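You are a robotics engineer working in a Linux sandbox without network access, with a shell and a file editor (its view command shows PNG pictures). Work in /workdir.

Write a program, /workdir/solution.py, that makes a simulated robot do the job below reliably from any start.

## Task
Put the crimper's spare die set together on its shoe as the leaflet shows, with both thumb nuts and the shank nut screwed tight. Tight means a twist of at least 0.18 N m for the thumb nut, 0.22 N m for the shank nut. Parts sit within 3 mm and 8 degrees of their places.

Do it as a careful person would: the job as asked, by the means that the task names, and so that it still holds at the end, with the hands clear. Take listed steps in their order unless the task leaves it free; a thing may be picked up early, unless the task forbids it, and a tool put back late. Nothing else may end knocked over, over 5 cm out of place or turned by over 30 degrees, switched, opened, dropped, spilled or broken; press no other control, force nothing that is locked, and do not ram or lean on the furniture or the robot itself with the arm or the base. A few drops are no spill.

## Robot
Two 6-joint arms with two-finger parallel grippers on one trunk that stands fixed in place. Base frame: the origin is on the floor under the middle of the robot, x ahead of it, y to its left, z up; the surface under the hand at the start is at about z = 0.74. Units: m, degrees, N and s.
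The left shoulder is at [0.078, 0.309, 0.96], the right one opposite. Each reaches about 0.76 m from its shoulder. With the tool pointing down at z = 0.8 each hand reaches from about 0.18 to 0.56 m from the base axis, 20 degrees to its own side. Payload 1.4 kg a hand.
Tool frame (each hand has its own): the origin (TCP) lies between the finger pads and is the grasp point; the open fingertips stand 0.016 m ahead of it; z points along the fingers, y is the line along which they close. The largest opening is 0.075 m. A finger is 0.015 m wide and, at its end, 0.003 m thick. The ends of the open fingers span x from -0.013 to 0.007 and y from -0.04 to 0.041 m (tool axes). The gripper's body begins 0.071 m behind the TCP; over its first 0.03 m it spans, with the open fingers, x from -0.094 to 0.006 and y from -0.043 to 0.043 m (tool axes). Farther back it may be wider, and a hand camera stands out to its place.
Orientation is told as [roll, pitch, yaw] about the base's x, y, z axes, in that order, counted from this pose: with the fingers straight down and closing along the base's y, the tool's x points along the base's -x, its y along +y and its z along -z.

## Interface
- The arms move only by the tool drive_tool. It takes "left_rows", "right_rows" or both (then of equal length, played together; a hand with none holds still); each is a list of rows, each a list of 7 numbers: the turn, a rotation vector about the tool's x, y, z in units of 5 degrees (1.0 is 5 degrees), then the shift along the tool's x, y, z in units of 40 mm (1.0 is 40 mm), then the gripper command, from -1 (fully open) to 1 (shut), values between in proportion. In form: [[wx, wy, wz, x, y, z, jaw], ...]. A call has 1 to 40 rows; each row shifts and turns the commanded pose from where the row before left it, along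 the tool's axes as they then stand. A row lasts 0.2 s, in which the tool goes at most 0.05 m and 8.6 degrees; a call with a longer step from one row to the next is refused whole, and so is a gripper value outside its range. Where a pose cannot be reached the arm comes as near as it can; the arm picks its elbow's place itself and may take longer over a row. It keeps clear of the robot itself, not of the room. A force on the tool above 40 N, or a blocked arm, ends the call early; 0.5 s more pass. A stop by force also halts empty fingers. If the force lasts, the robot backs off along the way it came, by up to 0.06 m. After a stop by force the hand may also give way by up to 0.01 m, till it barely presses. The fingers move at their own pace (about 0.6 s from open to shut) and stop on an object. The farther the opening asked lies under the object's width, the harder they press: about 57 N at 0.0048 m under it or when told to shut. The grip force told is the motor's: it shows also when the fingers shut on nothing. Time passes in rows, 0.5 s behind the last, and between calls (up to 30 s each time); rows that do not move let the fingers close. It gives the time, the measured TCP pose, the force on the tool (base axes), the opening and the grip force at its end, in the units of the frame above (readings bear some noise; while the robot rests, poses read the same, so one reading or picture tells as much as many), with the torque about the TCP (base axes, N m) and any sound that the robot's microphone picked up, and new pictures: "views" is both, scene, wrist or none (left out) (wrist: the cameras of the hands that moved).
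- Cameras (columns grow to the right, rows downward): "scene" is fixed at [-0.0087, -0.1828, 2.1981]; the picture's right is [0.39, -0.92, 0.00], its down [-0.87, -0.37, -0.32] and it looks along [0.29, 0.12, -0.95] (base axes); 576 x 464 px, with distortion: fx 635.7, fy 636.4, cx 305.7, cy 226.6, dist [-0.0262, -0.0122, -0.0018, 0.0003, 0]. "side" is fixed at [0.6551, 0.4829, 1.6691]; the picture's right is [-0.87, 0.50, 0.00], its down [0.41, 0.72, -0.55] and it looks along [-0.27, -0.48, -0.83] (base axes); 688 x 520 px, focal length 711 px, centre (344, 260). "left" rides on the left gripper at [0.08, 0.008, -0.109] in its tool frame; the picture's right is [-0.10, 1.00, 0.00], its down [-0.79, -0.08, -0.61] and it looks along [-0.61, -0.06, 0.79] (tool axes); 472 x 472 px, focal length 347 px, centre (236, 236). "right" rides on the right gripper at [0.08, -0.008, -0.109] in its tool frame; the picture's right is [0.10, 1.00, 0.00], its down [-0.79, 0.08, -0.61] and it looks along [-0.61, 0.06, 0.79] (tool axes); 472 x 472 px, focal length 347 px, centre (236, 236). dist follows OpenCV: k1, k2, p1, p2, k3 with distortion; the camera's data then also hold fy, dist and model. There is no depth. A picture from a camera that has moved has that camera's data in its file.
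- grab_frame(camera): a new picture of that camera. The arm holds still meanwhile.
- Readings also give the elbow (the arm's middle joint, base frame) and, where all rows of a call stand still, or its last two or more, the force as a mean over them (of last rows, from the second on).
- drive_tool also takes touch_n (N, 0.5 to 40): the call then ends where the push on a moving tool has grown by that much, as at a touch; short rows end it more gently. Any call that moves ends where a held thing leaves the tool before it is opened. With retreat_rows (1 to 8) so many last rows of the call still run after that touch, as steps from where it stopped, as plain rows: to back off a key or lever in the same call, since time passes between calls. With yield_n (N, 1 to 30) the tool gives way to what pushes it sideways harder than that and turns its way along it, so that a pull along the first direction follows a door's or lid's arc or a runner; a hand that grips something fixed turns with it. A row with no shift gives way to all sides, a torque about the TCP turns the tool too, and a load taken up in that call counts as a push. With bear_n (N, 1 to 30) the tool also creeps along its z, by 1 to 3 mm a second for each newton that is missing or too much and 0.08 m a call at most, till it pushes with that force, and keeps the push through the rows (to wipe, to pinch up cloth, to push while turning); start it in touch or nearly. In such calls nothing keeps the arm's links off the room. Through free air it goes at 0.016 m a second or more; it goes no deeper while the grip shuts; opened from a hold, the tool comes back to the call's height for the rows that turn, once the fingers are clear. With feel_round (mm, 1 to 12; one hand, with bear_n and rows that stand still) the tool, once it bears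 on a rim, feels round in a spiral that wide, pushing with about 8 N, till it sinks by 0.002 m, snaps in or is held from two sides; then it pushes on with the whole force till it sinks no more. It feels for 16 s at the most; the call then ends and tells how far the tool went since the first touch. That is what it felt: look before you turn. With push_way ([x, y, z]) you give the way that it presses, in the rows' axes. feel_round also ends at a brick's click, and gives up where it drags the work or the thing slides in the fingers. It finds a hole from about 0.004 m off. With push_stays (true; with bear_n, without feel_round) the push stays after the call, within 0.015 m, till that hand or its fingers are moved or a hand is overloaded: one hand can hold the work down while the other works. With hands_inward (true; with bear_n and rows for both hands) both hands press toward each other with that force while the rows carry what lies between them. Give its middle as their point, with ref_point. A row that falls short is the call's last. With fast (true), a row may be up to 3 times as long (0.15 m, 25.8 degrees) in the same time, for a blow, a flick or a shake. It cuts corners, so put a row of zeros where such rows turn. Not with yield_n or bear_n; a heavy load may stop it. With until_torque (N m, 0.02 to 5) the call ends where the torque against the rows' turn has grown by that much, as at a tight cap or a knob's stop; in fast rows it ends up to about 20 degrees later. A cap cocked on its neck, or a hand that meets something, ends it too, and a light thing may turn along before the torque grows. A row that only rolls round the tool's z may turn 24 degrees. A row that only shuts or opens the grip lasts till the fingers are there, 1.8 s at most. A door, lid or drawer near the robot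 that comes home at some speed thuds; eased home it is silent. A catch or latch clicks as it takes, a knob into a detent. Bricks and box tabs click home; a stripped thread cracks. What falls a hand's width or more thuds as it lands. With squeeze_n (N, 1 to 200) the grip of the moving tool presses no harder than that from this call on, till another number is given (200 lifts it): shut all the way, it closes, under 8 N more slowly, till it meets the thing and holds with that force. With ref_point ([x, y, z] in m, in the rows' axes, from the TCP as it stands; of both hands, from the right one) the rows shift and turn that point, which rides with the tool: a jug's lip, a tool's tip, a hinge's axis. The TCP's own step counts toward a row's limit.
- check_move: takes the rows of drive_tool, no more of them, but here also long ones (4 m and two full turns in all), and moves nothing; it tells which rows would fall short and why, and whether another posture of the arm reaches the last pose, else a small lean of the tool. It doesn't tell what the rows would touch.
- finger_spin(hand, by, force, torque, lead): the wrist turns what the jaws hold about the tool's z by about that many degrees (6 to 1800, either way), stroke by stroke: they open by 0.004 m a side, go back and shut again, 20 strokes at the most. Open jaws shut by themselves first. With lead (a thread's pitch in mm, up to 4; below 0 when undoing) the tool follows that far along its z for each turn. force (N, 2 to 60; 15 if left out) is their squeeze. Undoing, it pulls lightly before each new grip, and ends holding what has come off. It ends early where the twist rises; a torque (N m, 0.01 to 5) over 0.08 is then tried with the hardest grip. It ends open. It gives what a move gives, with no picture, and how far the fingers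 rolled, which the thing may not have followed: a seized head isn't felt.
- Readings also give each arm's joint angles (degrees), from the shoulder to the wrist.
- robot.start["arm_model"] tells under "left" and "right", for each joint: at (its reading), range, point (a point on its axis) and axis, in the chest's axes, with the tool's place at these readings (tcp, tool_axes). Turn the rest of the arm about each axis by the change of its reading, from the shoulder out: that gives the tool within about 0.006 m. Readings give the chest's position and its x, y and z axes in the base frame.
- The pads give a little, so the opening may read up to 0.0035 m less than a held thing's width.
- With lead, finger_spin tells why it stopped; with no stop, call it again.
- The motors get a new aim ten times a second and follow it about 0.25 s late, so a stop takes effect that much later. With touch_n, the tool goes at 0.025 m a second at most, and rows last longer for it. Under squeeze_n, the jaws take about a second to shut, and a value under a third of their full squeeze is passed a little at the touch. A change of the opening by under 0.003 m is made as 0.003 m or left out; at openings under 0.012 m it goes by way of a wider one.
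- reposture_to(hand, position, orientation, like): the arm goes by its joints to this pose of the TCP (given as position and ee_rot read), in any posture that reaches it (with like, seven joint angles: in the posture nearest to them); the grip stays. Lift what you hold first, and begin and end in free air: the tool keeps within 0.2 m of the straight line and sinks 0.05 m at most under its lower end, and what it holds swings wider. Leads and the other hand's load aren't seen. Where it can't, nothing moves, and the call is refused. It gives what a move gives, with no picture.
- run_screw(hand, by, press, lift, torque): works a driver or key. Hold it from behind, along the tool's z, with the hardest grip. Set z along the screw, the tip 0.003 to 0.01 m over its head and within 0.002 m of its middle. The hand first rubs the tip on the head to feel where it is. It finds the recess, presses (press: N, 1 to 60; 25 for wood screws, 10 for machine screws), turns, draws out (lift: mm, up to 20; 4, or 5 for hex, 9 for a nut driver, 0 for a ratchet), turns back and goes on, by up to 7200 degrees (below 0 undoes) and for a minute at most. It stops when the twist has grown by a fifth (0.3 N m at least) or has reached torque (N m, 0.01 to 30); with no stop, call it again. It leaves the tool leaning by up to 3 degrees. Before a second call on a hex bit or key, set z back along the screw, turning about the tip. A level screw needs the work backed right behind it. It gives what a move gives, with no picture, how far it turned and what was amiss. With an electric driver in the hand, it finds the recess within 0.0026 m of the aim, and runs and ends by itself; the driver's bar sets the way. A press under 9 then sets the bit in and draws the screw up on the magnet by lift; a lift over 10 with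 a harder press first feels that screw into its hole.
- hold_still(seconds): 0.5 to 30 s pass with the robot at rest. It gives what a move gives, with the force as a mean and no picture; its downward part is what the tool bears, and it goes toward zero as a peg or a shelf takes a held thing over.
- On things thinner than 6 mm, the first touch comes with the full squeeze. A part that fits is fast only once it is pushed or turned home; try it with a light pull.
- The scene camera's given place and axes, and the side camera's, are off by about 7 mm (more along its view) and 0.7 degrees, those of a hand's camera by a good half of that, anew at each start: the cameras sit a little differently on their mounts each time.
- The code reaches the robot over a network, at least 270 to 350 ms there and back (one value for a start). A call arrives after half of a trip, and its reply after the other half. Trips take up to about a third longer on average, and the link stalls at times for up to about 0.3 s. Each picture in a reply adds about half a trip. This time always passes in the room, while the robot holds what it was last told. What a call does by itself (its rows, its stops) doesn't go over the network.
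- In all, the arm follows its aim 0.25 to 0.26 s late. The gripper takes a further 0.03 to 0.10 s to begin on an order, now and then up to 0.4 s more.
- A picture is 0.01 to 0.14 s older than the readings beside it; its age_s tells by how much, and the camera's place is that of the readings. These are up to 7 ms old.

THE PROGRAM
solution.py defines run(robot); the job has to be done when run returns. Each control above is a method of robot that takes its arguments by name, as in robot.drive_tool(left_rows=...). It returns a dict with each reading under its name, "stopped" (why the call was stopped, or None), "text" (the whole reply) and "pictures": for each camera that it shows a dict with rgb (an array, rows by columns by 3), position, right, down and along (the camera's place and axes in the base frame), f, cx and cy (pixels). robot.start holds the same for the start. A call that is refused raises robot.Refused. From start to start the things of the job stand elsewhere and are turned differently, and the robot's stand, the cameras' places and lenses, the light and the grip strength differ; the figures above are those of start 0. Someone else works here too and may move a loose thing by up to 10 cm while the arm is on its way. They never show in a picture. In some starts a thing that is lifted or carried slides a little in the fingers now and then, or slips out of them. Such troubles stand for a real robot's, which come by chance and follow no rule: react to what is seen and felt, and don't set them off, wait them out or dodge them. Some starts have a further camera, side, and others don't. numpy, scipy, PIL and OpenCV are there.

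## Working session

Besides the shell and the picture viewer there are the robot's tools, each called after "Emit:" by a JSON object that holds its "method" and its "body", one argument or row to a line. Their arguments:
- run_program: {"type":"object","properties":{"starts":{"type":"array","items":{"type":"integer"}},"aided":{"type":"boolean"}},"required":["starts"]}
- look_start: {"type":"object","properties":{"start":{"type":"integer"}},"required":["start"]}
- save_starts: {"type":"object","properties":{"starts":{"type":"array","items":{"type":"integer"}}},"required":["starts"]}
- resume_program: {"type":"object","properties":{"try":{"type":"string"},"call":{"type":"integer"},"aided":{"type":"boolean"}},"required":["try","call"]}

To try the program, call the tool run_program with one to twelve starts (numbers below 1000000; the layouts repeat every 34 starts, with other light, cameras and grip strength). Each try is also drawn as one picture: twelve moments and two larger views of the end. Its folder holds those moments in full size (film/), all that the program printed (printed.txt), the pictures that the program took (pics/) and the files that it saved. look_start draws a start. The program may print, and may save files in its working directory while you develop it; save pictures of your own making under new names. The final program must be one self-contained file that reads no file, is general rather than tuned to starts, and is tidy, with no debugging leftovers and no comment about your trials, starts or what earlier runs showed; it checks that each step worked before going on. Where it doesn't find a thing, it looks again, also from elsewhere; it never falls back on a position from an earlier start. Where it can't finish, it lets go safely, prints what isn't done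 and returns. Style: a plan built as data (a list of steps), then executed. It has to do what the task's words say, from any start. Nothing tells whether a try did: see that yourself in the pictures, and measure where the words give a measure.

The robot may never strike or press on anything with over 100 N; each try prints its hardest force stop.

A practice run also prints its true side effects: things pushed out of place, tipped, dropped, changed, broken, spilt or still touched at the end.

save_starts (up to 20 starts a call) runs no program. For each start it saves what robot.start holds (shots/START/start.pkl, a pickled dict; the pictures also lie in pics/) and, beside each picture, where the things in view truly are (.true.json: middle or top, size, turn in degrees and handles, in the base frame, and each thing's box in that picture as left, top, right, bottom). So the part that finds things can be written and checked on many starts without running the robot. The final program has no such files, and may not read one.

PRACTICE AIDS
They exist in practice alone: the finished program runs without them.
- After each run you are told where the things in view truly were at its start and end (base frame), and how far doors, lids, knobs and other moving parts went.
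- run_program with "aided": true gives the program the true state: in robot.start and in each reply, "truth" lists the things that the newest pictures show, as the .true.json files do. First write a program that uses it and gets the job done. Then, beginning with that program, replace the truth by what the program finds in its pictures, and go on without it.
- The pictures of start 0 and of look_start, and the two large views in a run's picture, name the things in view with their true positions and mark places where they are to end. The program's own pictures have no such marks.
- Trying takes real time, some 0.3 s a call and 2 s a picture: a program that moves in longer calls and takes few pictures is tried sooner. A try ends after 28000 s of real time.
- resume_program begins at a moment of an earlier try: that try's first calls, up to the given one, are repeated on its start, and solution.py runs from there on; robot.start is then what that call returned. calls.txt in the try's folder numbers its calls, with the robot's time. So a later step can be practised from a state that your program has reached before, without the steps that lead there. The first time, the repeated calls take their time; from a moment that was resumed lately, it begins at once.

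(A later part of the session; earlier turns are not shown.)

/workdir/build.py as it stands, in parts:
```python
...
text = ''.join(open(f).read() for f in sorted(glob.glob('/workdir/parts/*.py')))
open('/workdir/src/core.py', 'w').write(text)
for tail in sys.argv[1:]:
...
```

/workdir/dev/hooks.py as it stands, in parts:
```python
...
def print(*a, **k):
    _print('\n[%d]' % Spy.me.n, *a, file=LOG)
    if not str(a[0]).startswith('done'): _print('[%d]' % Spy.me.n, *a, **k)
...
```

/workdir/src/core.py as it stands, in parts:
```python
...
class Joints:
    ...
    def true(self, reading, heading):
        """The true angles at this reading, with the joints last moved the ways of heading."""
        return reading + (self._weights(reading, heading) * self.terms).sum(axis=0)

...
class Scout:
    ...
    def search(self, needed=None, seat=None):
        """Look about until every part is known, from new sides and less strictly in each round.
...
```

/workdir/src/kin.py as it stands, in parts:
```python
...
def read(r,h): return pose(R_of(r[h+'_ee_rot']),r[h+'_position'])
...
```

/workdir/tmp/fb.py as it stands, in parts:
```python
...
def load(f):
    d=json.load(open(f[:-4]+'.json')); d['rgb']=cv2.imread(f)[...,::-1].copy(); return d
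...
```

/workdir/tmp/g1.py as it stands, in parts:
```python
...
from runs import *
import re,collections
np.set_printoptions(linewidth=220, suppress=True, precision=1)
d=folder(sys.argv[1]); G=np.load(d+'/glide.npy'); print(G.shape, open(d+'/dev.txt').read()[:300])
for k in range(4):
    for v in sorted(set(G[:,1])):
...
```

```bash
cd /workdir && cat parts/85_screwing.py parts/90_plan.py dev/hooks.py dev/drops.py
```

```text
# ------------------------------------------------------------------ screwing

class Screwer:
    """Turns a nut that stands on its thread, stroke by stroke, about the upright through it."""

    OVERLAP, SPARE, DRAG, CAUGHT = {"thumb nut": (14, 6.5), "shank nut": (23, 11)}, 6, 0.14, 3.5

    def __init__(self, worker, nut, seat):
        self.worker, self.world, self.nut, self.seat = worker, worker.world, nut, seat
        self.pinch = nut.kind.pinches[0]
        self.opening = (self.pinch.width + 2 * self.SPARE) * MM
        self.arm, self.tilt, self.first, self.last = self._best_sweep()

    def tool(self, heading, tilt):
        top, overlap = self.OVERLAP[self.nut.kind.name]
        R = tool_axes(heading, tilt)
        return pose(R, self.nut.pose[:3, 3] + (Z * (top - overlap) - R @ (tilt / 15, 0, FINGERTIP)) * MM)

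    def _best_sweep(self):
        """The arm, tilt and headings that give long strokes without much tilt."""
        terrain, hand, sweeps = self.world.terrain(without=[self.nut]), hand_at(self.opening), []
        for arm, tilt in itertools.product(self.world.arms, range(0, 51, 10)):
            def works(heading):
                qs = [arm.solve(raised(self.tool(heading, tilt), height), 5) for height in (6, -4, 30)]
                return (all(q is not None and Planner.strain(arm, q) < 2 for q in qs)
                        and terrain.room(arm, qs[0], hand) >= 3)

            for possible, run in itertools.groupby(range(150, -151, -10), works):
                headings = list(run)
                if possible:
                    extra = max(0, headings[0] - headings[-1] - 160) / 2
                    first, last = headings[0] - extra, headings[-1] + extra
                    doubt = max(self.world.misgiving(arm, self.tool(heading, tilt)) for heading in headings)
                    sweeps.append((first - last - 1.2 * tilt - 5 * doubt, arm, tilt, first, last))
        best = max(sweeps, key=lambda sweep: sweep[0], default=None)
        if best is None or best[3] - best[4] < 20:
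            raise Trouble(f"no room to turn the {self.nut.kind.name}")
        return best[1:]

    def path(self, start, end, height=0.0):
        return [self.arm.reach(raised(self.tool(heading, self.tilt), height))
                for heading in np.linspace(start, end, int(abs(end - start) / 6.5) + 2)[1:]]

    def target(self):
        return self.tool(self.first, self.tilt)

    def sight(self):
        """Look at the nut; once it has run down its thread a little, it is there to stay."""
        self.world.unsettle(self.nut, 0.8)
        if self.seat.on is not self.world.shoe:
            self.world.unsettle(self.seat.on, 0.3)
        self.world.look(self.arm)
        aside, height, _ = self.nut.kind.miss(self.nut.pose, self.seat.pose)
        if self.nut.match and aside < 6 and height < self.CAUGHT:
            self.nut.seat = self.seat
        if not self.nut.known:
            raise Trouble(f"the {self.nut.kind.name} is not on its thread")

    @property
    def heading(self):
        across = self.arm.pose[:3, 1]
        return np.arctan2(-across[0], across[1]) / DEG

    @property
    def twist(self):
        return self.arm.reply[self.arm.side + "_wrist_torque"][2]

    @property
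    def astray(self):
        """Whether the fingers are rolling off the nut, as they do when it no longer turns with them."""
        return length(gap(self.arm.pose, self.tool(self.heading, self.tilt))[:2]) > 6 * MM

    def come_down(self, look):
        """Bring the open fingers down round the nut, at the first heading."""
        arm = self.arm
        for again in range(3):
            arm.move([arm.reach(raised(self.target(), height)) for height in (12, 8)], 0.5, 0.6)
            if look or again:
                self.sight()
            self.worker.centre(arm, self.target, 2)
            self.worker.descend(arm, self.target, 8)
            miss = gap(arm.pose, self.target())[:3] / MM
            dev('\nz', gap(self.nut.pose, self.seat.pose)[2] / MM, 'take', miss)
            if length(miss[:2]) < 3.5 and miss[2] < 3:
                return
            self.worker.rise(arm, 20)
        raise Trouble(f"the fingers do not get round the {self.nut.kind.name}")

    def grip(self):
        return self.arm.relax() + self.arm.pause() + self.arm.fingers(0.0) + self.arm.pause(2)

    def check_grip(self):
        if not self.arm.gripping:
            raise Trouble(f"the fingers have come off the {self.nut.kind.name}")

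    def stroke(self, rows, start):
        """After these rows, turn from heading start to the end of the sweep; tells whether the nut held back.

        The twist is read at uneven steps, as it dips each time the fingers slip over a corner of a tight nut.
        """
        arm = self.arm
        for end in [self.last + left for left in (124, 87, 50, 13, 0) if self.last + left < start - 5]:
            stopped = arm.attempt(rows + arm.rows(self.path(start, end), 1.0, 1.0) + arm.pause(),
                                  squeeze_n=40, until_torque=0.25)
            dev('e', length(gap(arm.pose, self.tool(self.heading, self.tilt))[:2]) / MM, round(self.twist * 100))
            self.check_grip()
            if stopped or self.twist > self.DRAG or self.astray:
                return True
            rows, start = [], end
        return False

    def wring(self, torque):
        """Grip hard and turn by small steps for as long as the nut holds back; tells whether it did with that torque."""
        arm = self.arm
        arm.drive(self.grip(), squeeze_n=200)
        start, about, twists = forward(arm.side, arm.wanted), shifted(*self.nut.pose[:3, 3]), []
        for angle in np.arange(2.5, min(self.first - self.last, 60), 2.5):
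            self.check_grip()
            arm.drive(arm.rows([arm.reach(about @ turned(Z, -angle) @ invert(about) @ start)], 1.0, 1.0) + arm.pause(2))
            dev('w', self.heading, self.twist * 100)
            twists.append(self.twist)
            if len(twists) > 1 and np.mean(twists[-2:]) > torque:
                return True
            if self.astray or len(twists) > 4 and max(twists[-5:]) < self.DRAG:
                break
        return False

    def let_go(self):
        arm, heading = self.arm, self.heading
        return arm.relax() + arm.pause() + arm.fingers(self.opening) + arm.pause() + arm.rows(self.path(heading, heading, 14))

    def tighten(self, torque):
        arm, held_back = self.arm, bool(self.nut.seat)
        dev('\nSCREW', arm.side, 'tilt', self.tilt, 'sweep', self.first, self.last)
        self.worker.travel(arm, arm.reach(raised(self.target(), 27)))
        arm.opening, arm.pinch = self.opening, self.pinch
        for count in range(int(14 * 360 / (self.first - self.last))):
            self.come_down(held_back or count % 2 == 0)
            if not held_back:
                held_back = self.stroke(self.grip(), self.first)
            elif self.wring(torque):
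                arm.drive(self.let_go())
                self.worker.rise(arm, 15)
                return self.sight()
            elif self.twist < self.DRAG and not self.astray:
                held_back = self.stroke([], self.heading)
            arm.drive(self.let_go() + arm.rows(self.path(self.heading, self.first, 17)), squeeze_n=200)
        raise Trouble(f"the {self.nut.kind.name} does not come tight")


# ------------------------------------------------------------------ the job

@dataclass
class Step:
    """Seat a part at a point (mm) of the shoe or the plate, and screw it tight if a torque (N m) is given."""
    task: str
    part: Kind
    on: Kind
    at: tuple
    entry: float
    sunk: float
    drops: tuple = (0,)
    play: float = 1.0
    torque: float = 0.0

    @property
    def T(self):
        return shifted(*np.array(self.at) * MM)


SIDES = (("left", -1), ("right", 1))
PLAN = [
    Step("die block in its pocket", BLOCK, SHOE, (0, DIE_LINE, 18), entry=6, sunk=2.5, play=0.7),
    *(Step(f"clamp on the {side} stud", CLAMP, SHOE, (sign * STUD_OFFSET, DIE_LINE, 24), entry=19, sunk=12, drops=(0, 8))
      for side, sign in SIDES),
    *(Step(f"thumb nut tight on the {side} stud", THUMB_NUT, SHOE, (sign * STUD_OFFSET, DIE_LINE, 34),
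           entry=9, sunk=6.2, drops=(4.5,), torque=0.33) for side, sign in SIDES),
    Step("stop pin in the front hole", PIN, SHOE, (0, PIN_LINE, 11), entry=13, sunk=4, play=0.7),
    *(Step(f"pillar in the {side} hole", PILLAR, SHOE, (sign * PILLAR_OFFSET, DIE_LINE, 4), entry=20, sunk=4)
      for side, sign in SIDES),
    *(Step(f"spring over the {side} pillar", SPRING, SHOE, (sign * PILLAR_OFFSET, DIE_LINE, 24),
           entry=73, sunk=20, drops=(0, 10)) for side, sign in SIDES),
    Step("punch plate on the pillars", PLATE, SHOE, (0, DIE_LINE, 69), entry=28, sunk=6),
    Step("punch through the boss", PUNCH, PLATE, (0, 0, -17), entry=37, sunk=5),
    Step("shank nut tight on the boss", SHANK_NUT, PLATE, (0, 0, 12), entry=18, sunk=9, drops=(6,), torque=0.45),
]


class Fitter(Worker):
    """Carries out the steps of the plan."""

    TRIES = 12
    upset = False

    def fetch_early(self):
        """Bring out a part that those before it in the plan would wall in; tells whether there is none."""
        world, ghosts, before = self.world, [], {}
        places = {SHOE: world.shoe.pose}
        for step in PLAN:
            before[step.part] = list(ghosts)
            places[step.part] = places[step.on] @ step.T
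            ghosts.append(Thing(step.part, places[step.part]))
        self.search()
        for part in world.loose():
            if length(part.middle - world.shoe.middle) < 0.2 and walled_in(world, part, before[part.kind]):
                self.transfer(part, None)
                return False
        return True

    def sits(self, part, seat, above):
        """Whether the part is down in its seat, at most above mm too high; in doubt it is looked at from other sides."""
        earlier = [arm.pose for arm in self.busy]
        for look in range(3):
            if look:
                self.world.unsettle(part, 3)
                self.inspect(part, earlier)
            aside, height, angle = part.kind.miss(part.pose, seat.pose)
            dev('sits', aside, height, angle)
            if aside > 6 or abs(height) > 15:
                break
            if part.match and -2.5 < height < above and angle < 7.5:
                return True
        return False

    def advance(self, step, seat):
        """Bring a step one move nearer to its end; tells whether it is done."""
        self.search(step.part, seat)
        parts = [part for part in self.world.known([step.part]) if part.seat in (None, seat)]
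        if not parts:
            raise Lost(f"the {step.part.name} is not to be found")
        part = min(parts, key=lambda part: length(part.middle - seat.pose[:3, 3]))
        if not part.seat and not self.sits(part, seat, step.sunk + 2 if step.torque else 2.5):
            self.transfer(part, seat)
            return False
        if step.torque:
            Screwer(self, part, seat).tighten(step.torque)
            if not self.sits(part, seat, 2.5):
                raise Trouble(f"the {step.part.name} is tight but not down")
        part.seat = seat
        return True

    def carry_out(self, step):
        seat = Seat(self.world.all(step.on)[0], step.T, step.entry, step.sunk, step.drops, step.play)
        self.persist(step.task, partial(self.advance, step, seat))

    def persist(self, task, move):
        """Make move after move until the task is done, recovering from those that fail."""
        trouble = Trouble("it does not come to an end")
        for _ in range(self.TRIES):
            try:
                if self.upset:
                    self.recover()
                    self.upset = False
                if move():
                    return
            except Lost:
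                raise
            except (Trouble, self.world.robot.Refused) as error:
                self.upset, trouble = True, error
                self.world.mishaps += [(arm, arm.pose) for arm in self.busy]
                print(f"{task}: {error}")
        raise trouble


def run(robot):
    fitter, left = Fitter(robot), list(PLAN)
    try:
        fitter.survey()
        with suppress(Trouble, robot.Refused):
            fitter.persist("making room", fitter.fetch_early)
        while left:
            fitter.carry_out(left[0])
            print("done:", left.pop(0).task)
    except (Trouble, robot.Refused) as error:
        print(f"Stopped, because {error}.  Not done: {'; '.join(step.task for step in left)}.")
    try:
        fitter.recover()
        fitter.park()
    except (Trouble, robot.Refused) as error:
        print(f"The hands could not be put away, because {error}.")
# ---- development hooks (never part of the final program)
import sys, pickle, time, traceback
sys.path.insert(0, '/workdir/src')
import show
np.set_printoptions(linewidth=220, suppress=True, precision=2)
LOG = open('dev.txt', 'w', buffering=1)
_print = print
def print(*a, **k):
    _print('\n[%d]' % Spy.me.n, *a, file=LOG)
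    if not str(a[0]).startswith('done'): _print('[%d]' % Spy.me.n, *a, **k)
class Spy:
    def __init__(s, robot):
        Spy.me = s; s.truth = None; s._r = robot; s.start = robot.start; s.Refused = robot.Refused; s.n = 0; s.t = 0; s.log = open('log.pkl', 'wb'); pickle.dump(('start', {}, {k: v for k, v in robot.start.items() if k != 'pictures'}), s.log)
    def __getattr__(s, name):
        f = getattr(s._r, name)
        def call(**kw):
            r = f(**kw); s.n += 1; s.truth = r.get('truth', getattr(s, 'truth', None)) if name == 'grab_frame' else getattr(s, 'truth', None); s.t = r.get('t', s.t)
            pickle.dump((name, kw, {k: v for k, v in r.items() if k != 'pictures'}), s.log); s.log.flush()
            odd = {k: v for k, v in r.items() if k not in ('t', 'text', 'pictures', 'truth', 'taken', 'stopped') and not k.endswith(('_position', '_ee_rot', '_contact_force', '_wrist_torque', '_width', '_grip_force', 'joint angles', '_elbow', 'mean force', 'z of')) and not k.startswith(('chest', 'stop'))}
            if r.get('stopped') or odd: _print('\n   !! call', s.n, name, (r.get('stopped') or '')[:90], odd, file=LOG)
            return r
        return call
SNAPS = []
def snapshot(world, picture, camera, side):
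    back = invert(camera.pose); n = world.robot.n
    items = [(t.shape, back @ t.pose, (0, 255, 0) if t.match else (255, 0, 255) if t.known else (255, 0, 0), world.in_front_of(t.shape, back @ t.pose, camera, t)) for t in world.things if t.seen]
    im = show.draw(picture, items, 2, flip=side != 'scene', text='%d %s' % (n, side))
    cv2.imwrite('ov_%04d.jpg' % n, im[..., ::-1], [1, 80])
    snap = dict(n=n, side=side, camera=camera.pose, mount=camera.T, width=next((a.width for a in world.arms if a.side == side), 0), things=[(t.kind.name, t.known, t.pose, t.match.support if t.match else None) for t in world.things], seated=[bool(t.seat) for t in world.things], held=[t.parent not in (None, world.shoe) for t in world.things], seen=[t.seen for t in world.things], joints=[(a.joints.terms.copy(), a.joints.reading.copy()) for a in world.arms])
    with open('snaps.pkl', 'ab') as f: pickle.dump(snap, f)
_look = World.look
def look_and_draw(self, arm):
    before = [t.known for t in self.things]
    picture = _look(self, arm); snapshot(self, picture, arm.camera, arm.side)
    for t, k in zip(self.things, before):
        if k and not t.known: dev('\n[%d] FORGOT' % self.robot.n, t.kind.name)
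    return picture
World.look = look_and_draw
_discover = Finder.discover
def discover_and_draw(self, kinds, support):
    before = [t.known for t in self.world.things]; _discover(self, kinds, support)
    if before != [t.known for t in self.world.things]:
        snapshot(self.world, self.picture, self.camera, next((a.side for a in self.world.arms if a.camera is self.camera), 'scene'))
Finder.discover = discover_and_draw
U6 = np.repeat([MM, DEG], 3)
def dev(tag, *a):
    _print(tag, *[('%.1f' % x if isinstance(x, float) else np.round(x, 1) if isinstance(x, np.ndarray) else x) for x in a], end='; ', file=LOG)
def dev_find(finder, find, thing, trust):
    T = finder.camera.pose @ find.match.T
    if find.trust > trust - 0.07: _print('\n[%d] %s %s %.2f/%.2f at %s tilt %.0f' % (Spy.me.n, 'FOUND' if thing and find.trust > trust else 'weak ' if thing else 'extra', find.kind.name, find.trust, find.match.support, np.round(apply(T, find.kind.middle), 3).tolist(), np.degrees(np.arccos(np.clip(T[2, 2], -1, 1)))), end=' ', file=LOG)
def dev_plan(w, part, hold, direct):
    arm = hold.arm
    if arm.held: dev('\n[%d] place' % Spy.me.n, 'direct' if direct else 'via', 'cost', float(hold.cost), 'drop', hold.drop, 'width', arm.width / MM, 'slid', gap(part.T, w.nominal) / U6)
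    else:
        tool = part.pose @ hold.turn @ hold.grip.T; w.nominal = invert(hold.grip.T)
        dev('\n[%d] t=%d PICK' % (Spy.me.n, Spy.me.t), part.kind.name, arm.side, 'direct' if direct else 'via', 'tilt %.0f' % (np.arctan2(-tool[2, 0], -tool[2, 2]) / DEG), 'cost', float(hold.cost), 'opening', hold.opening / MM)
_run = run
PROFILE = False
cv2.setNumThreads(1)
def run(robot):
    import cProfile; t = time.process_time(); pr = cProfile.Profile() if PROFILE else None
    if pr: pr.enable()
    _run(Spy(robot)); _print('cpu %.0f' % (time.process_time() - t))
    if pr: pr.dump_stats('prof')

_discover_at = Finder.discover_at
def discover_at_and_draw(self, kind, T):
    before = [t.known for t in self.world.things]; _discover_at(self, kind, T)
    if before != [t.known for t in self.world.things]:
        dev('(at)'); snapshot(self.world, self.picture, self.camera, next((a.side for a in self.world.arms if a.camera is self.camera), 'scene'))
Finder.discover_at = discover_at_and_draw
# ---- injected slips, no screwing
import os
LUCK = np.random.default_rng(int(os.getcwd().split('start')[-1]) if 'start' in os.getcwd() else 0)
FUSE, DROPPED = [None], {}
_grasp = Worker.grasp
def grasp(self, arm, part, pinch):
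    _grasp(self, arm, part, pinch)
    FUSE[0] = int(LUCK.integers(4, 36)) if LUCK.random() < (0.12 if DROPPED.get(part) else 0.5) else None
Worker.grasp = grasp
_attempt = Arm.attempt
def attempt(self, rows, **options):
    if not self.held or FUSE[0] is None or any(row[6] < 0.99 for row in rows): return _attempt(self, rows, **options)
    if FUSE[0] >= len(rows) or FUSE[0] > 36:
        FUSE[0] -= len(rows); return _attempt(self, rows, **options)
    k, FUSE[0] = FUSE[0], None; DROPPED[self.held] = True
    wide = float(1 - 2 * min(self.width + 0.008, 0.075) / 0.075)
    rows = rows[:k] + [row[:6] + [wide] for row in (rows[k:] + [[0.0] * 7] * 2)[:2]] + [[0.0] * 6 + [wide], [0.0] * 6 + [1.0], [0.0] * 7]
    rows[-1][6] = 1.0
    _attempt(self, rows)
    for arm in self.pair: arm.note(self.reply); arm._start_afresh()
    self.make_sure()
    dev('\n[%d] t=%d DROP' % (Spy.me.n, Spy.me.t), self.held.kind.name, str(np.round(self.held.middle, 3)), 'width', self.width / MM)
    return 'the held thing was let fall'
Arm.attempt = attempt
Screwer.__init__ = Screwer.tighten = lambda *a: None
_sits = Fitter.sits
Fitter.sits = lambda self, part, seat, above: _sits(self, part, seat, max(above, seat.sunk + 2) if part.kind in (THUMB_NUT, SHANK_NUT) else above)
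```

```bash
cd /workdir && grep -n "dev" parts/*.py | grep -v "deviat" ; python - <<'E'
s=open('build.py').read()
s=s.replace("open('/workdir/src/core.py', 'w').write(text)","import re\ntidy = ''.join(l for l in text.splitlines(True) if not re.search(r'\\bdev(_find|_plan)?\\(', l))\nopen('/workdir/src/core.py', 'w').write(text)\nif len(sys.argv) == 1: text = tidy")
open('build.py','w').write(s)
E
python build.py; grep -n "dev\|U6" solution.py; python -c "import ast;ast.parse(open('solution.py').read())"; cat src/harness.py src/runs.py tmp/cases.py tmp/zoom.py tmp/w234.py
```

```text
parts/65_finder.py:187:        if find: dev_find(self, find, True, 0.4)
parts/65_finder.py:199:                dev_find(self, Find(0, match.support, kind, T, doubt, match), True, 0)
parts/65_finder.py:211:            if find: dev_find(self, find, thing, trust)
parts/80_worker.py:121:                dev('in', radius, height())
parts/80_worker.py:141:            dev('over', gap(arm.pose, target()) / U6)
parts/80_worker.py:167:        dev_plan(self, part, hold, seat is goal)
parts/80_worker.py:170:        dev_plan(self, part, hold, seat is goal)
parts/85_screwing.py:85:            dev('\nz', gap(self.nut.pose, self.seat.pose)[2] / MM, 'take', miss)
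parts/85_screwing.py:107:            dev('e', length(gap(arm.pose, self.tool(self.heading, self.tilt))[:2]) / MM, round(self.twist * 100))
parts/85_screwing.py:122:            dev('w', self.heading, self.twist * 100)
parts/85_screwing.py:136:        dev('\nSCREW', arm.side, 'tilt', self.tilt, 'sweep', self.first, self.last)
parts/90_plan.py:70:            dev('sits', aside, height, angle)
unused: ['run']
85:    """Covariance of a pose from its standard deviations."""
import sys, pickle, json, glob, time
sys.path.insert(0,'/workdir/src')
import core, runs, show
from core import *
core.dev=core.dev_find=lambda *a,**k:None
NAMES={'die block':'die block','die clamp':'clamp','guide pillar':'pillar','die spring':'spring','strip stop pin':'stop pin','punch plate':'punch plate','curling punch':'punch','thumb nut':'thumb nut','shank nut':'shank nut','pin holder':'holder','die parts board':'board','plate rest':'rest','box of die springs':'carton','leaflet':'leaflet'}
class R: pass
_starts={}
def start(i):
    i%=34
    if i not in _starts: _starts[i]=pickle.load(open(f'/workdir/shots/{i}/start.pkl','rb'))
    return _starts[i]
def truth(i):
    out=[]
    for f in sorted(glob.glob(f'/workdir/shots/{i%34}/pics/*.true.json')):
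        for t in json.load(open(f))['things']:
            if t['name'] in NAMES and not any(o['name']==NAMES[t['name']] and length(np.subtract(o['centre'],t['centre']))<0.003 for o in out):
                out.append(dict(t,name=NAMES[t['name']]))
    return out
def world(i,s=None,keep=lambda name:True):
    r=R(); r.start=start(i); w=World(r)
    if s is None: return w
    for t,(name,known,T,sup) in zip(w.things,s['things']):
        if known and keep(name): w.put(t,T,spread(.3,.1))
    w.filter.attach(w.scene,None,s['camera'],spread(.3,.05))
    return w
RUNS19=[1,4,5,6,8,13,21,22,27,29,31,33]
KINDS={k.name:k for k in FIXTURES+PARTS}
_al={}
def aligned(i,run='019'):
    """truth moved into the run's own frame (rigid fit on board, holder)"""
    if (i,run) not in _al:
        S=runs.load('%s_%d'%(run,i)); s=S[max(S)]; tr=truth(i); A=[];B=[]
        for name,known,T,sup in s['things']:
            ts=[t for t in tr if t['name']==name]
            if known and ts and name in('board','holder','rest'): A.append(ts[0]['centre'][:2]); B.append(T[:2,3])
        A,B=np.array(A),np.array(B); a,b=A-A.mean(0),B-B.mean(0)
        th=np.arctan2((a[:,0]*b[:,1]-a[:,1]*b[:,0]).sum(),(a*b).sum()+1e-9); Rm=rotation(Z*th)[:2,:2]
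        _al[i,run]=[dict(t,centre=[*(Rm@(t['centre'][:2]-A.mean(0))+B.mean(0)),t['centre'][2]]) for t in tr]
    return _al[i,run]
_W={}
def layout(i):
    """the world of a layout as a survey found it (tmp/worlds.pkl)"""
    if not _W: _W.update(pickle.load(open('/workdir/tmp/worlds.pkl','rb')))
    r=R(); r.start=start(i); f=Fitter(r); w=f.world; f.margin=20
    for t,(name,known,T) in zip(w.things,_W[i%34]):
        if known: w.put(t,T,spread(.3,.1))
    return f,w
import glob, json, pickle, sys, cv2, numpy as np
sys.path.insert(0,'/workdir/src')
from core import *
def folder(run): return glob.glob('/workdir/runs/%s*'%run)[0] if '_' not in run else '/workdir/runs/%s_start%s'%tuple(run.split('_'))
def stream(path):
    f=open(path,'rb'); out=[]
    while True:
        try: out.append(pickle.load(f))
        except EOFError: return out
def log(run): return stream(folder(run)+'/log.pkl')
def load(run):
    d=folder(run); snaps=stream(d+'/snaps.pkl')
    if isinstance(snaps[0],list): snaps=snaps[0]
    files=sorted([f for f in glob.glob(d+'/pics/*.png') if not f.split('/')[-1].startswith('000_')],key=lambda f:int(f.split('/')[-1].split('_')[0]))
    calls=[n for n,c in enumerate(log(run)) if c[0]=='grab_frame']; byn=dict(zip(calls,files)); out={}
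    for s in snaps:
        if s['n'] in byn: s['file']=byn[s['n']]; out[s['n']]=s
    return out
def picture(s):
    j=json.load(open(s['file'][:-4]+'.json')); j['rgb']=cv2.imread(s['file'])[...,::-1].copy()
    p=Picture(j)
    if s['side'] in('left','right'): p.free=~p.silhouette(fingers_shape(s['width']),invert(s['mount']),2)
    return p
"""collect (run, n, index) of loose parts by kind and attitude, with a good pose guess, into tmp/cases.pkl"""
import sys; sys.path.insert(0,'/workdir/src')
from harness import *
out=[]
for d in sorted(glob.glob('/workdir/runs/03[67]_start*')+glob.glob('/workdir/runs/04[0-9]_start*')):
    run=d.split('/')[-1].replace('start','')
    try: S=runs.load(run)
    except Exception as e: continue
    for n,s in S.items():
        if s['side']=='scene': continue
        back=invert(s['camera'])
        for i,(name,known,T,sup) in enumerate(s['things']):
            if i<6 or np.allclose(T,np.eye(4)) or (not known and 'seen' in s and not s['seen'][i]): continue
            m=apply(back@T,KINDS[name].middle)
            if m[2]<0.05 or m[2]>0.36 or max(abs(m[:2]/m[2]))>0.6: continue
            tilt=np.degrees(np.arccos(np.clip(T[2,2],-1,1)))
            out.append(dict(run=run,n=n,i=i,name=name,known=known,sup=sup,tilt=tilt,held=s['held'][i],seated=s['seated'][i],dist=m[2],mid=apply(T,KINDS[name].middle)))
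pickle.dump(out,open('/workdir/tmp/cases.pkl','wb'))
import collections
g=collections.defaultdict(list)
for c in out:
    if c['sup'] and not c['seated']: g[c['name'],'held' if c['held'] else 'up' if c['tilt']<30 else 'down' if c['tilt']>150 else 'lying'].append(c['sup'])
for k in sorted(g): print(k,len(g[k]),np.round(np.percentile(g[k],(5,25,50,75)),2))
"""zoom on a thing of a kind (the loose/unknown one nearest to a place) : kind x,y,z run:calls ... ; raw above, overlay below"""
import sys; sys.path.insert(0,'/workdir/src')
from harness import *
kind=KINDS[sys.argv[1]]; tiles=[]; N=260
for a in sys.argv[2:]:
    if ':' not in a: place=np.array(list(map(float,a.split(',')))); continue
    run,calls=a.split(':'); S=runs.load(run)
    for c in map(int,calls.split(',')):
        s=S[max(k for k in S if k<=c)]; p=runs.picture(s); back=invert(s['camera'])
        T=min((T for name,known,T,sup in s['things'] if name==kind.name),key=lambda T:length(apply(T,kind.middle)-place))
        mid=apply(back,place); u,v=p.project(mid); r=max(2.2*kind.radius,0.03)*p.focal[0]/mid[2]; k=N/2/r
        M=np.array([[-k,0,N/2+k*u],[0,-k,N/2+k*v]]); im=cv2.warpAffine(p.rgb,M,(N,N),flags=cv2.INTER_CUBIC); ov=im.copy()
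        for x,y in p.project(apply(back@T,p.visible(kind.shape,back@T)[:,:3]))@M[:,:2].T+M[:,2]: cv2.circle(ov,(int(round(x)),int(round(y))),1,(255,0,0),-1)
        cv2.putText(im,'%s %d'%(run,s['n']),(3,14),0,.5,(255,255,0),1); tiles.append(np.vstack([im,ov]))
tiles+=[tiles[0]*0]*(-len(tiles)%6)
cv2.imwrite('/workdir/tmp/m.png',np.vstack([np.hstack(tiles[i:i+6]) for i in range(0,len(tiles),6)])[...,::-1])
import os; os.environ['OMP_NUM_THREADS']=os.environ['OPENBLAS_NUM_THREADS']='1'
import sys; sys.path.insert(0,'/workdir/src')
from harness import *
S=runs.load('040_234')
for n in [895]:
    s=S[n]; w=world(234,s)
    for t,seated in zip(w.things,s['seated']): t.seat=seated or None
    part=w.all(SHANK_NUT)[0]; step=PLAN[-1]
    seat=Seat(w.all(step.on)[0], step.T, step.entry, step.sunk, step.drops, step.play)
    P=Planner(w,part); t=time.time()
    h,se=P.first_transfer(seat); print('  ok',h.cost,se is seat,np.round(se.pose[:3,3],3),np.round(se.pose[:3,2],2),time.time()-t)
```

```bash
cd /workdir && grep -h -A12 '"thumb nut"' shots/0/pics/000_scene.true.json | tr -d ' \n' | head -c 600; echo; python - <<'E'
import pickle,collections,numpy as np
C=pickle.load(open('tmp/cases.pkl','rb'))
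g=collections.defaultdict(list)
for c in C:
    if c['name']=='thumb nut' and (c['tilt']>30) and not c['held']: g[c['run']].append((c['n'],int(c['tilt']),c['known'],c['sup'] and round(c['sup'],2),round(c['dist'],2)))
for k,v in g.items(): print(k,v)
E
```

```text
{"time_s":0.0,"things":[{"name":"dieblock","centre":[0.33,-0.025,0.751],"size":[0.04,0.036,0.023],"yaw":-141.0,"tilt":0,"foot_top_z":[0.74,0.763],"box":[298,271,317,291]},{"name":"dieclamp","centre":[0.293,-0.155,0.745],"size":[0.036,0.028,0.01],"yaw":105.0,"tilt":0,"foot_top_z":[0.74,0.75],"box":[344,310,361,325]},{"name":"guidepillar","centre":[0.374,0.202,0.794],"size":[0.016,0.016,0.093],"yaw":-85.0,"tilt":0,"foot_top_z":[0.748,0.841],"box":[222,212,232,228]},{"name":"diespring","centre":[0.651,0.165,0.762],"size":[0.027,0.025,0.045],"yaw":100.0,"tilt":0,"foot_top_z":[0.74,0.785],"box":[28
040_229 [(219, 89, True, np.float64(0.66), np.float64(0.29)), (221, 90, True, np.float64(0.55), np.float64(0.19)), (224, 89, True, np.float64(0.56), np.float64(0.19)), (227, 90, True, np.float64(0.52), np.float64(0.15)), (229, 91, True, np.float64(0.52), np.float64(0.15)), (232, 91, False, None, np.float64(0.15)), (237, 91, False, None, np.float64(0.24)), (241, 89, True, np.float64(0.89), np.float64(0.27)), (260, 89, False, None, np.float64(0.31)), (262, 89, False, None, np.float64(0.31)), (265, 89, False, None, np.float64(0.3)), (271, 89, False, None, np.float64(0.31)), (274, 89, False, None, np.float64(0.23)), (280, 91, True, np.float64(0.72), np.float64(0.27)), (480, 92, False, None, np.float64(0.19)), (484, 92, False, None, np.float64(0.23)), (490, 90, True, np.float64(0.84), np.float64(0.27)), (492, 90, False, None, np.float64(0.19)), (496, 90, False, None, np.float64(0.23)), (502, 91, True, np.float64(0.67), np.float64(0.27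)), (504, 91, False, None, np.float64(0.19)), (508, 91, False, None, np.float64(0.23)), (514, 89, True, np.float64(0.86), np.float64(0.27)), (516, 89, False, None, np.float64(0.19)), (520, 89, False, None, np.float64(0.23)), (526, 89, True, np.float64(0.81), np.float64(0.27)), (528, 89, False, None, np.float64(0.19)), (532, 89, False, None, np.float64(0.23)), (538, 89, False, None, np.float64(0.27)), (540, 89, False, None, np.float64(0.24)), (555, 89, False, None, np.float64(0.25)), (557, 89, False, None, np.float64(0.24)), (572, 89, False, None, np.float64(0.24)), (594, 89, False, None, np.float64(0.29)), (596, 89, True, np.float64(0.84), np.float64(0.25)), (598, 89, False, None, np.float64(0.19)), (602, 89, False, None, np.float64(0.24)), (608, 89, True, np.float64(0.88), np.float64(0.27)), (610, 89, False, None, np.float64(0.19)), (614, 89, False, None, np.float64(0.23)), (620, 89, False, None, np.float64(0.27)), (622, 89, False, None, np.float64(0.24)), (635, 89, False, None, np.float64(0.31)), (637, 89, False, None, np.float64(0.25)), (639, 89, False, None, np.float64(0.24)), (654, 91, True, np.float64(0.66), np.float64(0.29)), (656, 91, True, np.float64(0.54), np.float64(0.19)), (658, 91, False, None, np.float64(0.19)), (662, 91, False, None, np.float64(0.24)), (668, 91, False, None, np.float64(0.24)), (672, 91, False, None, np.float64(0.32)), (674, 91, False, None, np.float64(0.3)), (676, 91, False, None, np.float64(0.29)), (679, 91, False, None, np.float64(0.35)), (683, 91, False, None, np.float64(0.24)), (687, 91, False, None, np.float64(0.36)), (690, 91, False, None, np.float64(0.29)), (692, 91, False, None, np.float64(0.3)), (694, 91, False, None, np.float64(0.36)), (696, 90, True, np.float64(0.78), np.float64(0.24)), (698, 90, False, None, np.float64(0.19)),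 (702, 90, False, None, np.float64(0.24)), (708, 89, True, np.float64(0.88), np.float64(0.27)), (710, 89, False, None, np.float64(0.19)), (714, 89, False, None, np.float64(0.23)), (720, 89, True, np.float64(0.89), np.float64(0.27)), (722, 89, False, None, np.float64(0.19)), (726, 89, False, None, np.float64(0.23)), (732, 89, True, np.float64(0.89), np.float64(0.27)), (734, 89, False, None, np.float64(0.19))]
041_307 [(225, 179, True, np.float64(0.59), np.float64(0.28)), (227, 179, False, None, np.float64(0.19)), (231, 179, False, None, np.float64(0.29)), (235, 179, False, None, np.float64(0.29)), (239, 179, False, None, np.float64(0.28)), (243, 179, False, None, np.float64(0.27)), (245, 179, False, None, np.float64(0.26)), (248, 179, False, None, np.float64(0.28)), (252, 179, True, np.float64(0.63), np.float64(0.29)), (254, 179, False, None, np.float64(0.19)), (258, 179, False, None, np.float64(0.29)), (262, 179, False, None, np.float64(0.28)), (264, 179, False, None, np.float64(0.29)), (270, 179, False, None, np.float64(0.28)), (274, 179, False, None, np.float64(0.27)), (276, 179, False, None, np.float64(0.26)), (283, 179, False, None, np.float64(0.29)), (287, 179, False, None, np.float64(0.34)), (292, 179, False, None, np.float64(0.19)), (296, 179, False, None, np.float64(0.29)), (300, 179, False, None, np.float64(0.28)), (302, 179, False, None, np.float64(0.29)), (306, 179, False, None, np.float64(0.28)), (308, 179, False, None, np.float64(0.27)), (310, 179, False, None, np.float64(0.26)), (319, 179, False, None, np.float64(0.29)), (323, 179, False, None, np.float64(0.36)), (325, 179, False, None, np.float64(0.32)), (330, 179, False, None, np.float64(0.33)), (364, 179, False, None, np.float64(0.35)), (366, 179, False, None, np.float64(0.29)), (375, 179, False, None, np.float64(0.24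)), (377, 179, False, None, np.float64(0.27)), (385, 179, False, None, np.float64(0.32)), (387, 179, False, None, np.float64(0.28)), (391, 179, False, None, np.float64(0.35)), (393, 179, False, None, np.float64(0.32)), (451, 179, False, None, np.float64(0.2)), (453, 179, False, None, np.float64(0.21)), (456, 179, False, None, np.float64(0.2)), (464, 179, False, None, np.float64(0.21)), (467, 179, False, None, np.float64(0.29)), (471, 179, False, None, np.float64(0.28)), (473, 179, False, None, np.float64(0.29)), (477, 179, False, None, np.float64(0.28)), (481, 179, False, None, np.float64(0.27)), (483, 179, False, None, np.float64(0.26)), (492, 179, False, None, np.float64(0.29)), (496, 179, False, None, np.float64(0.36)), (498, 179, False, None, np.float64(0.32)), (503, 179, False, None, np.float64(0.33)), (537, 179, False, None, np.float64(0.34)), (539, 179, False, None, np.float64(0.29)), (548, 179, False, None, np.float64(0.24)), (551, 179, True, np.float64(0.72), np.float64(0.28)), (553, 179, False, None, np.float64(0.19)), (557, 179, False, None, np.float64(0.3)), (561, 179, False, None, np.float64(0.28)), (563, 179, False, None, np.float64(0.29)), (567, 179, False, None, np.float64(0.34)), (571, 179, False, None, np.float64(0.27)), (573, 179, False, None, np.float64(0.26)), (580, 179, False, None, np.float64(0.29)), (586, 179, False, None, np.float64(0.32)), (588, 179, False, None, np.float64(0.32)), (593, 179, False, None, np.float64(0.33)), (595, 179, False, None, np.float64(0.32)), (629, 179, False, None, np.float64(0.35)), (631, 179, False, None, np.float64(0.29)), (640, 179, False, None, np.float64(0.24)), (642, 179, False, None, np.float64(0.27)), (650, 179, False, None, np.float64(0.32)), (652, 179, False, None, np.float64(0.28)), (656, 179, False, None, np.float64(0.36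)), (658, 179, False, None, np.float64(0.36)), (660, 179, False, None, np.float64(0.34))]
041_313 [(274, 90, True, np.float64(0.63), np.float64(0.24)), (276, 90, True, np.float64(0.55), np.float64(0.19)), (278, 90, True, np.float64(0.52), np.float64(0.19)), (281, 90, True, np.float64(0.61), np.float64(0.19)), (285, 90, True, np.float64(0.64), np.float64(0.2)), (287, 90, True, np.float64(0.61), np.float64(0.19)), (290, 90, True, np.float64(0.6), np.float64(0.17))]
041_314 [(206, 179, True, np.float64(0.68), np.float64(0.32)), (208, 179, True, np.float64(0.53), np.float64(0.19)), (210, 179, True, np.float64(0.54), np.float64(0.19)), (214, 179, True, np.float64(0.63), np.float64(0.3)), (216, 179, True, np.float64(0.56), np.float64(0.19)), (218, 179, True, np.float64(0.54), np.float64(0.19)), (222, 179, True, np.float64(0.63), np.float64(0.29)), (224, 179, True, np.float64(0.53), np.float64(0.19)), (226, 179, True, np.float64(0.54), np.float64(0.19)), (230, 179, False, None, np.float64(0.29)), (234, 179, True, np.float64(0.67), np.float64(0.29)), (236, 179, True, np.float64(0.55), np.float64(0.19)), (238, 179, True, np.float64(0.52), np.float64(0.19)), (240, 179, True, np.float64(0.58), np.float64(0.24)), (244, 179, True, np.float64(0.64), np.float64(0.29)), (246, 179, True, np.float64(0.54), np.float64(0.19)), (248, 179, True, np.float64(0.55), np.float64(0.19)), (252, 179, True, np.float64(0.62), np.float64(0.3)), (254, 179, True, np.float64(0.54), np.float64(0.19)), (256, 179, True, np.float64(0.54), np.float64(0.19)), (258, 179, True, np.float64(0.59), np.float64(0.24)), (262, 179, True, np.float64(0.67), np.float64(0.29)), (264, 179, True, np.float64(0.53), np.float64(0.19)), (266, 179, True, np.float64(0.55), np.float64(0.19)), (270, 179, True, np.float64(0.62), np.float64(0.29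)), (272, 179, True, np.float64(0.54), np.float64(0.19)), (274, 179, True, np.float64(0.54), np.float64(0.19)), (276, 179, True, np.float64(0.59), np.float64(0.24)), (280, 179, True, np.float64(0.65), np.float64(0.29)), (282, 179, True, np.float64(0.53), np.float64(0.19)), (284, 179, True, np.float64(0.54), np.float64(0.19)), (286, 179, True, np.float64(0.57), np.float64(0.24)), (290, 179, True, np.float64(0.67), np.float64(0.29)), (292, 179, True, np.float64(0.54), np.float64(0.19)), (294, 179, True, np.float64(0.54), np.float64(0.19)), (296, 179, True, np.float64(0.57), np.float64(0.24)), (300, 179, True, np.float64(0.66), np.float64(0.29)), (302, 179, True, np.float64(0.54), np.float64(0.19)), (304, 179, True, np.float64(0.55), np.float64(0.19))]
041_315 [(236, 177, True, np.float64(0.73), np.float64(0.29)), (239, 178, True, np.float64(0.52), np.float64(0.19)), (241, 178, False, None, np.float64(0.19)), (245, 178, False, None, np.float64(0.24)), (251, 178, False, None, np.float64(0.24)), (259, 178, False, None, np.float64(0.22)), (261, 178, False, None, np.float64(0.19)), (264, 178, False, None, np.float64(0.33)), (268, 178, True, np.float64(0.69), np.float64(0.24)), (271, 178, True, np.float64(0.52), np.float64(0.19)), (273, 178, False, None, np.float64(0.19)), (277, 178, False, None, np.float64(0.24)), (283, 178, False, None, np.float64(0.24)), (291, 178, False, None, np.float64(0.22)), (293, 178, False, None, np.float64(0.19)), (296, 178, False, None, np.float64(0.33)), (300, 177, True, np.float64(0.7), np.float64(0.24)), (303, 178, True, np.float64(0.5), np.float64(0.19)), (305, 178, False, None, np.float64(0.19)), (309, 178, False, None, np.float64(0.24)), (315, 178, False, None, np.float64(0.24)), (323, 178, False, None, np.float64(0.21)), (325, 178, False, None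, np.float64(0.19)), (328, 178, False, None, np.float64(0.33)), (332, 178, False, None, np.float64(0.24)), (338, 178, False, None, np.float64(0.21)), (340, 178, False, None, np.float64(0.26)), (391, 178, False, None, np.float64(0.32)), (395, 178, False, None, np.float64(0.34)), (398, 178, False, None, np.float64(0.24)), (402, 178, False, None, np.float64(0.32)), (404, 178, False, None, np.float64(0.29)), (406, 178, False, None, np.float64(0.24)), (408, 178, False, None, np.float64(0.23)), (410, 178, False, None, np.float64(0.33)), (412, 178, False, None, np.float64(0.29))]
```

```bash
cd /workdir && python tmp/zoom.py "thumb nut" 0.36,0.161,0.747 041_307:225,227,254 0.513,-0.172,0.771 041_315:239,271 0.562,-0.238,0.75 041_314:208 && grep -h -o '"name": *"thumb nut"[^}]*' shots/0/pics/000_scene.true.json | head -2; python - <<'E'
import json
for t in json.load(open('/workdir/shots/0/pics/000_scene.true.json'))['things']:
    print(t['name'],t['size'])
E
```

```text
"name": "thumb nut", "centre": [0.351, -0.1, 0.747], "size": [0.025, 0.025, 0.014], "yaw": -93.0, "tilt": 0, "foot_top_z": [0.74, 0.754], "box": [335, 281, 346, 290]
"name": "thumb nut", "centre": [0.386, -0.542, 0.747], "size": [0.025, 0.025, 0.014], "yaw": 0.0, "tilt": 0, "foot_top_z": [0.74, 0.754], "box": [519, 341, 530, 353]
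die block [0.04, 0.036, 0.023]
die clamp [0.036, 0.028, 0.01]
guide pillar [0.016, 0.016, 0.093]
die spring [0.027, 0.025, 0.045]
die clamp [0.036, 0.028, 0.01]
guide pillar [0.016, 0.016, 0.093]
die spring [0.027, 0.025, 0.045]
strip stop pin [0.014, 0.014, 0.027]
punch plate [0.192, 0.04, 0.02]
curling punch [0.016, 0.016, 0.047]
thumb nut [0.025, 0.025, 0.014]
thumb nut [0.025, 0.025, 0.014]
shank nut [0.034, 0.034, 0.043]
die parts board [0.21, 0.15, 0.008]
pin holder [0.15, 0.13, 0.028]
plate rest [0.14, 0.056, 0.014]
```

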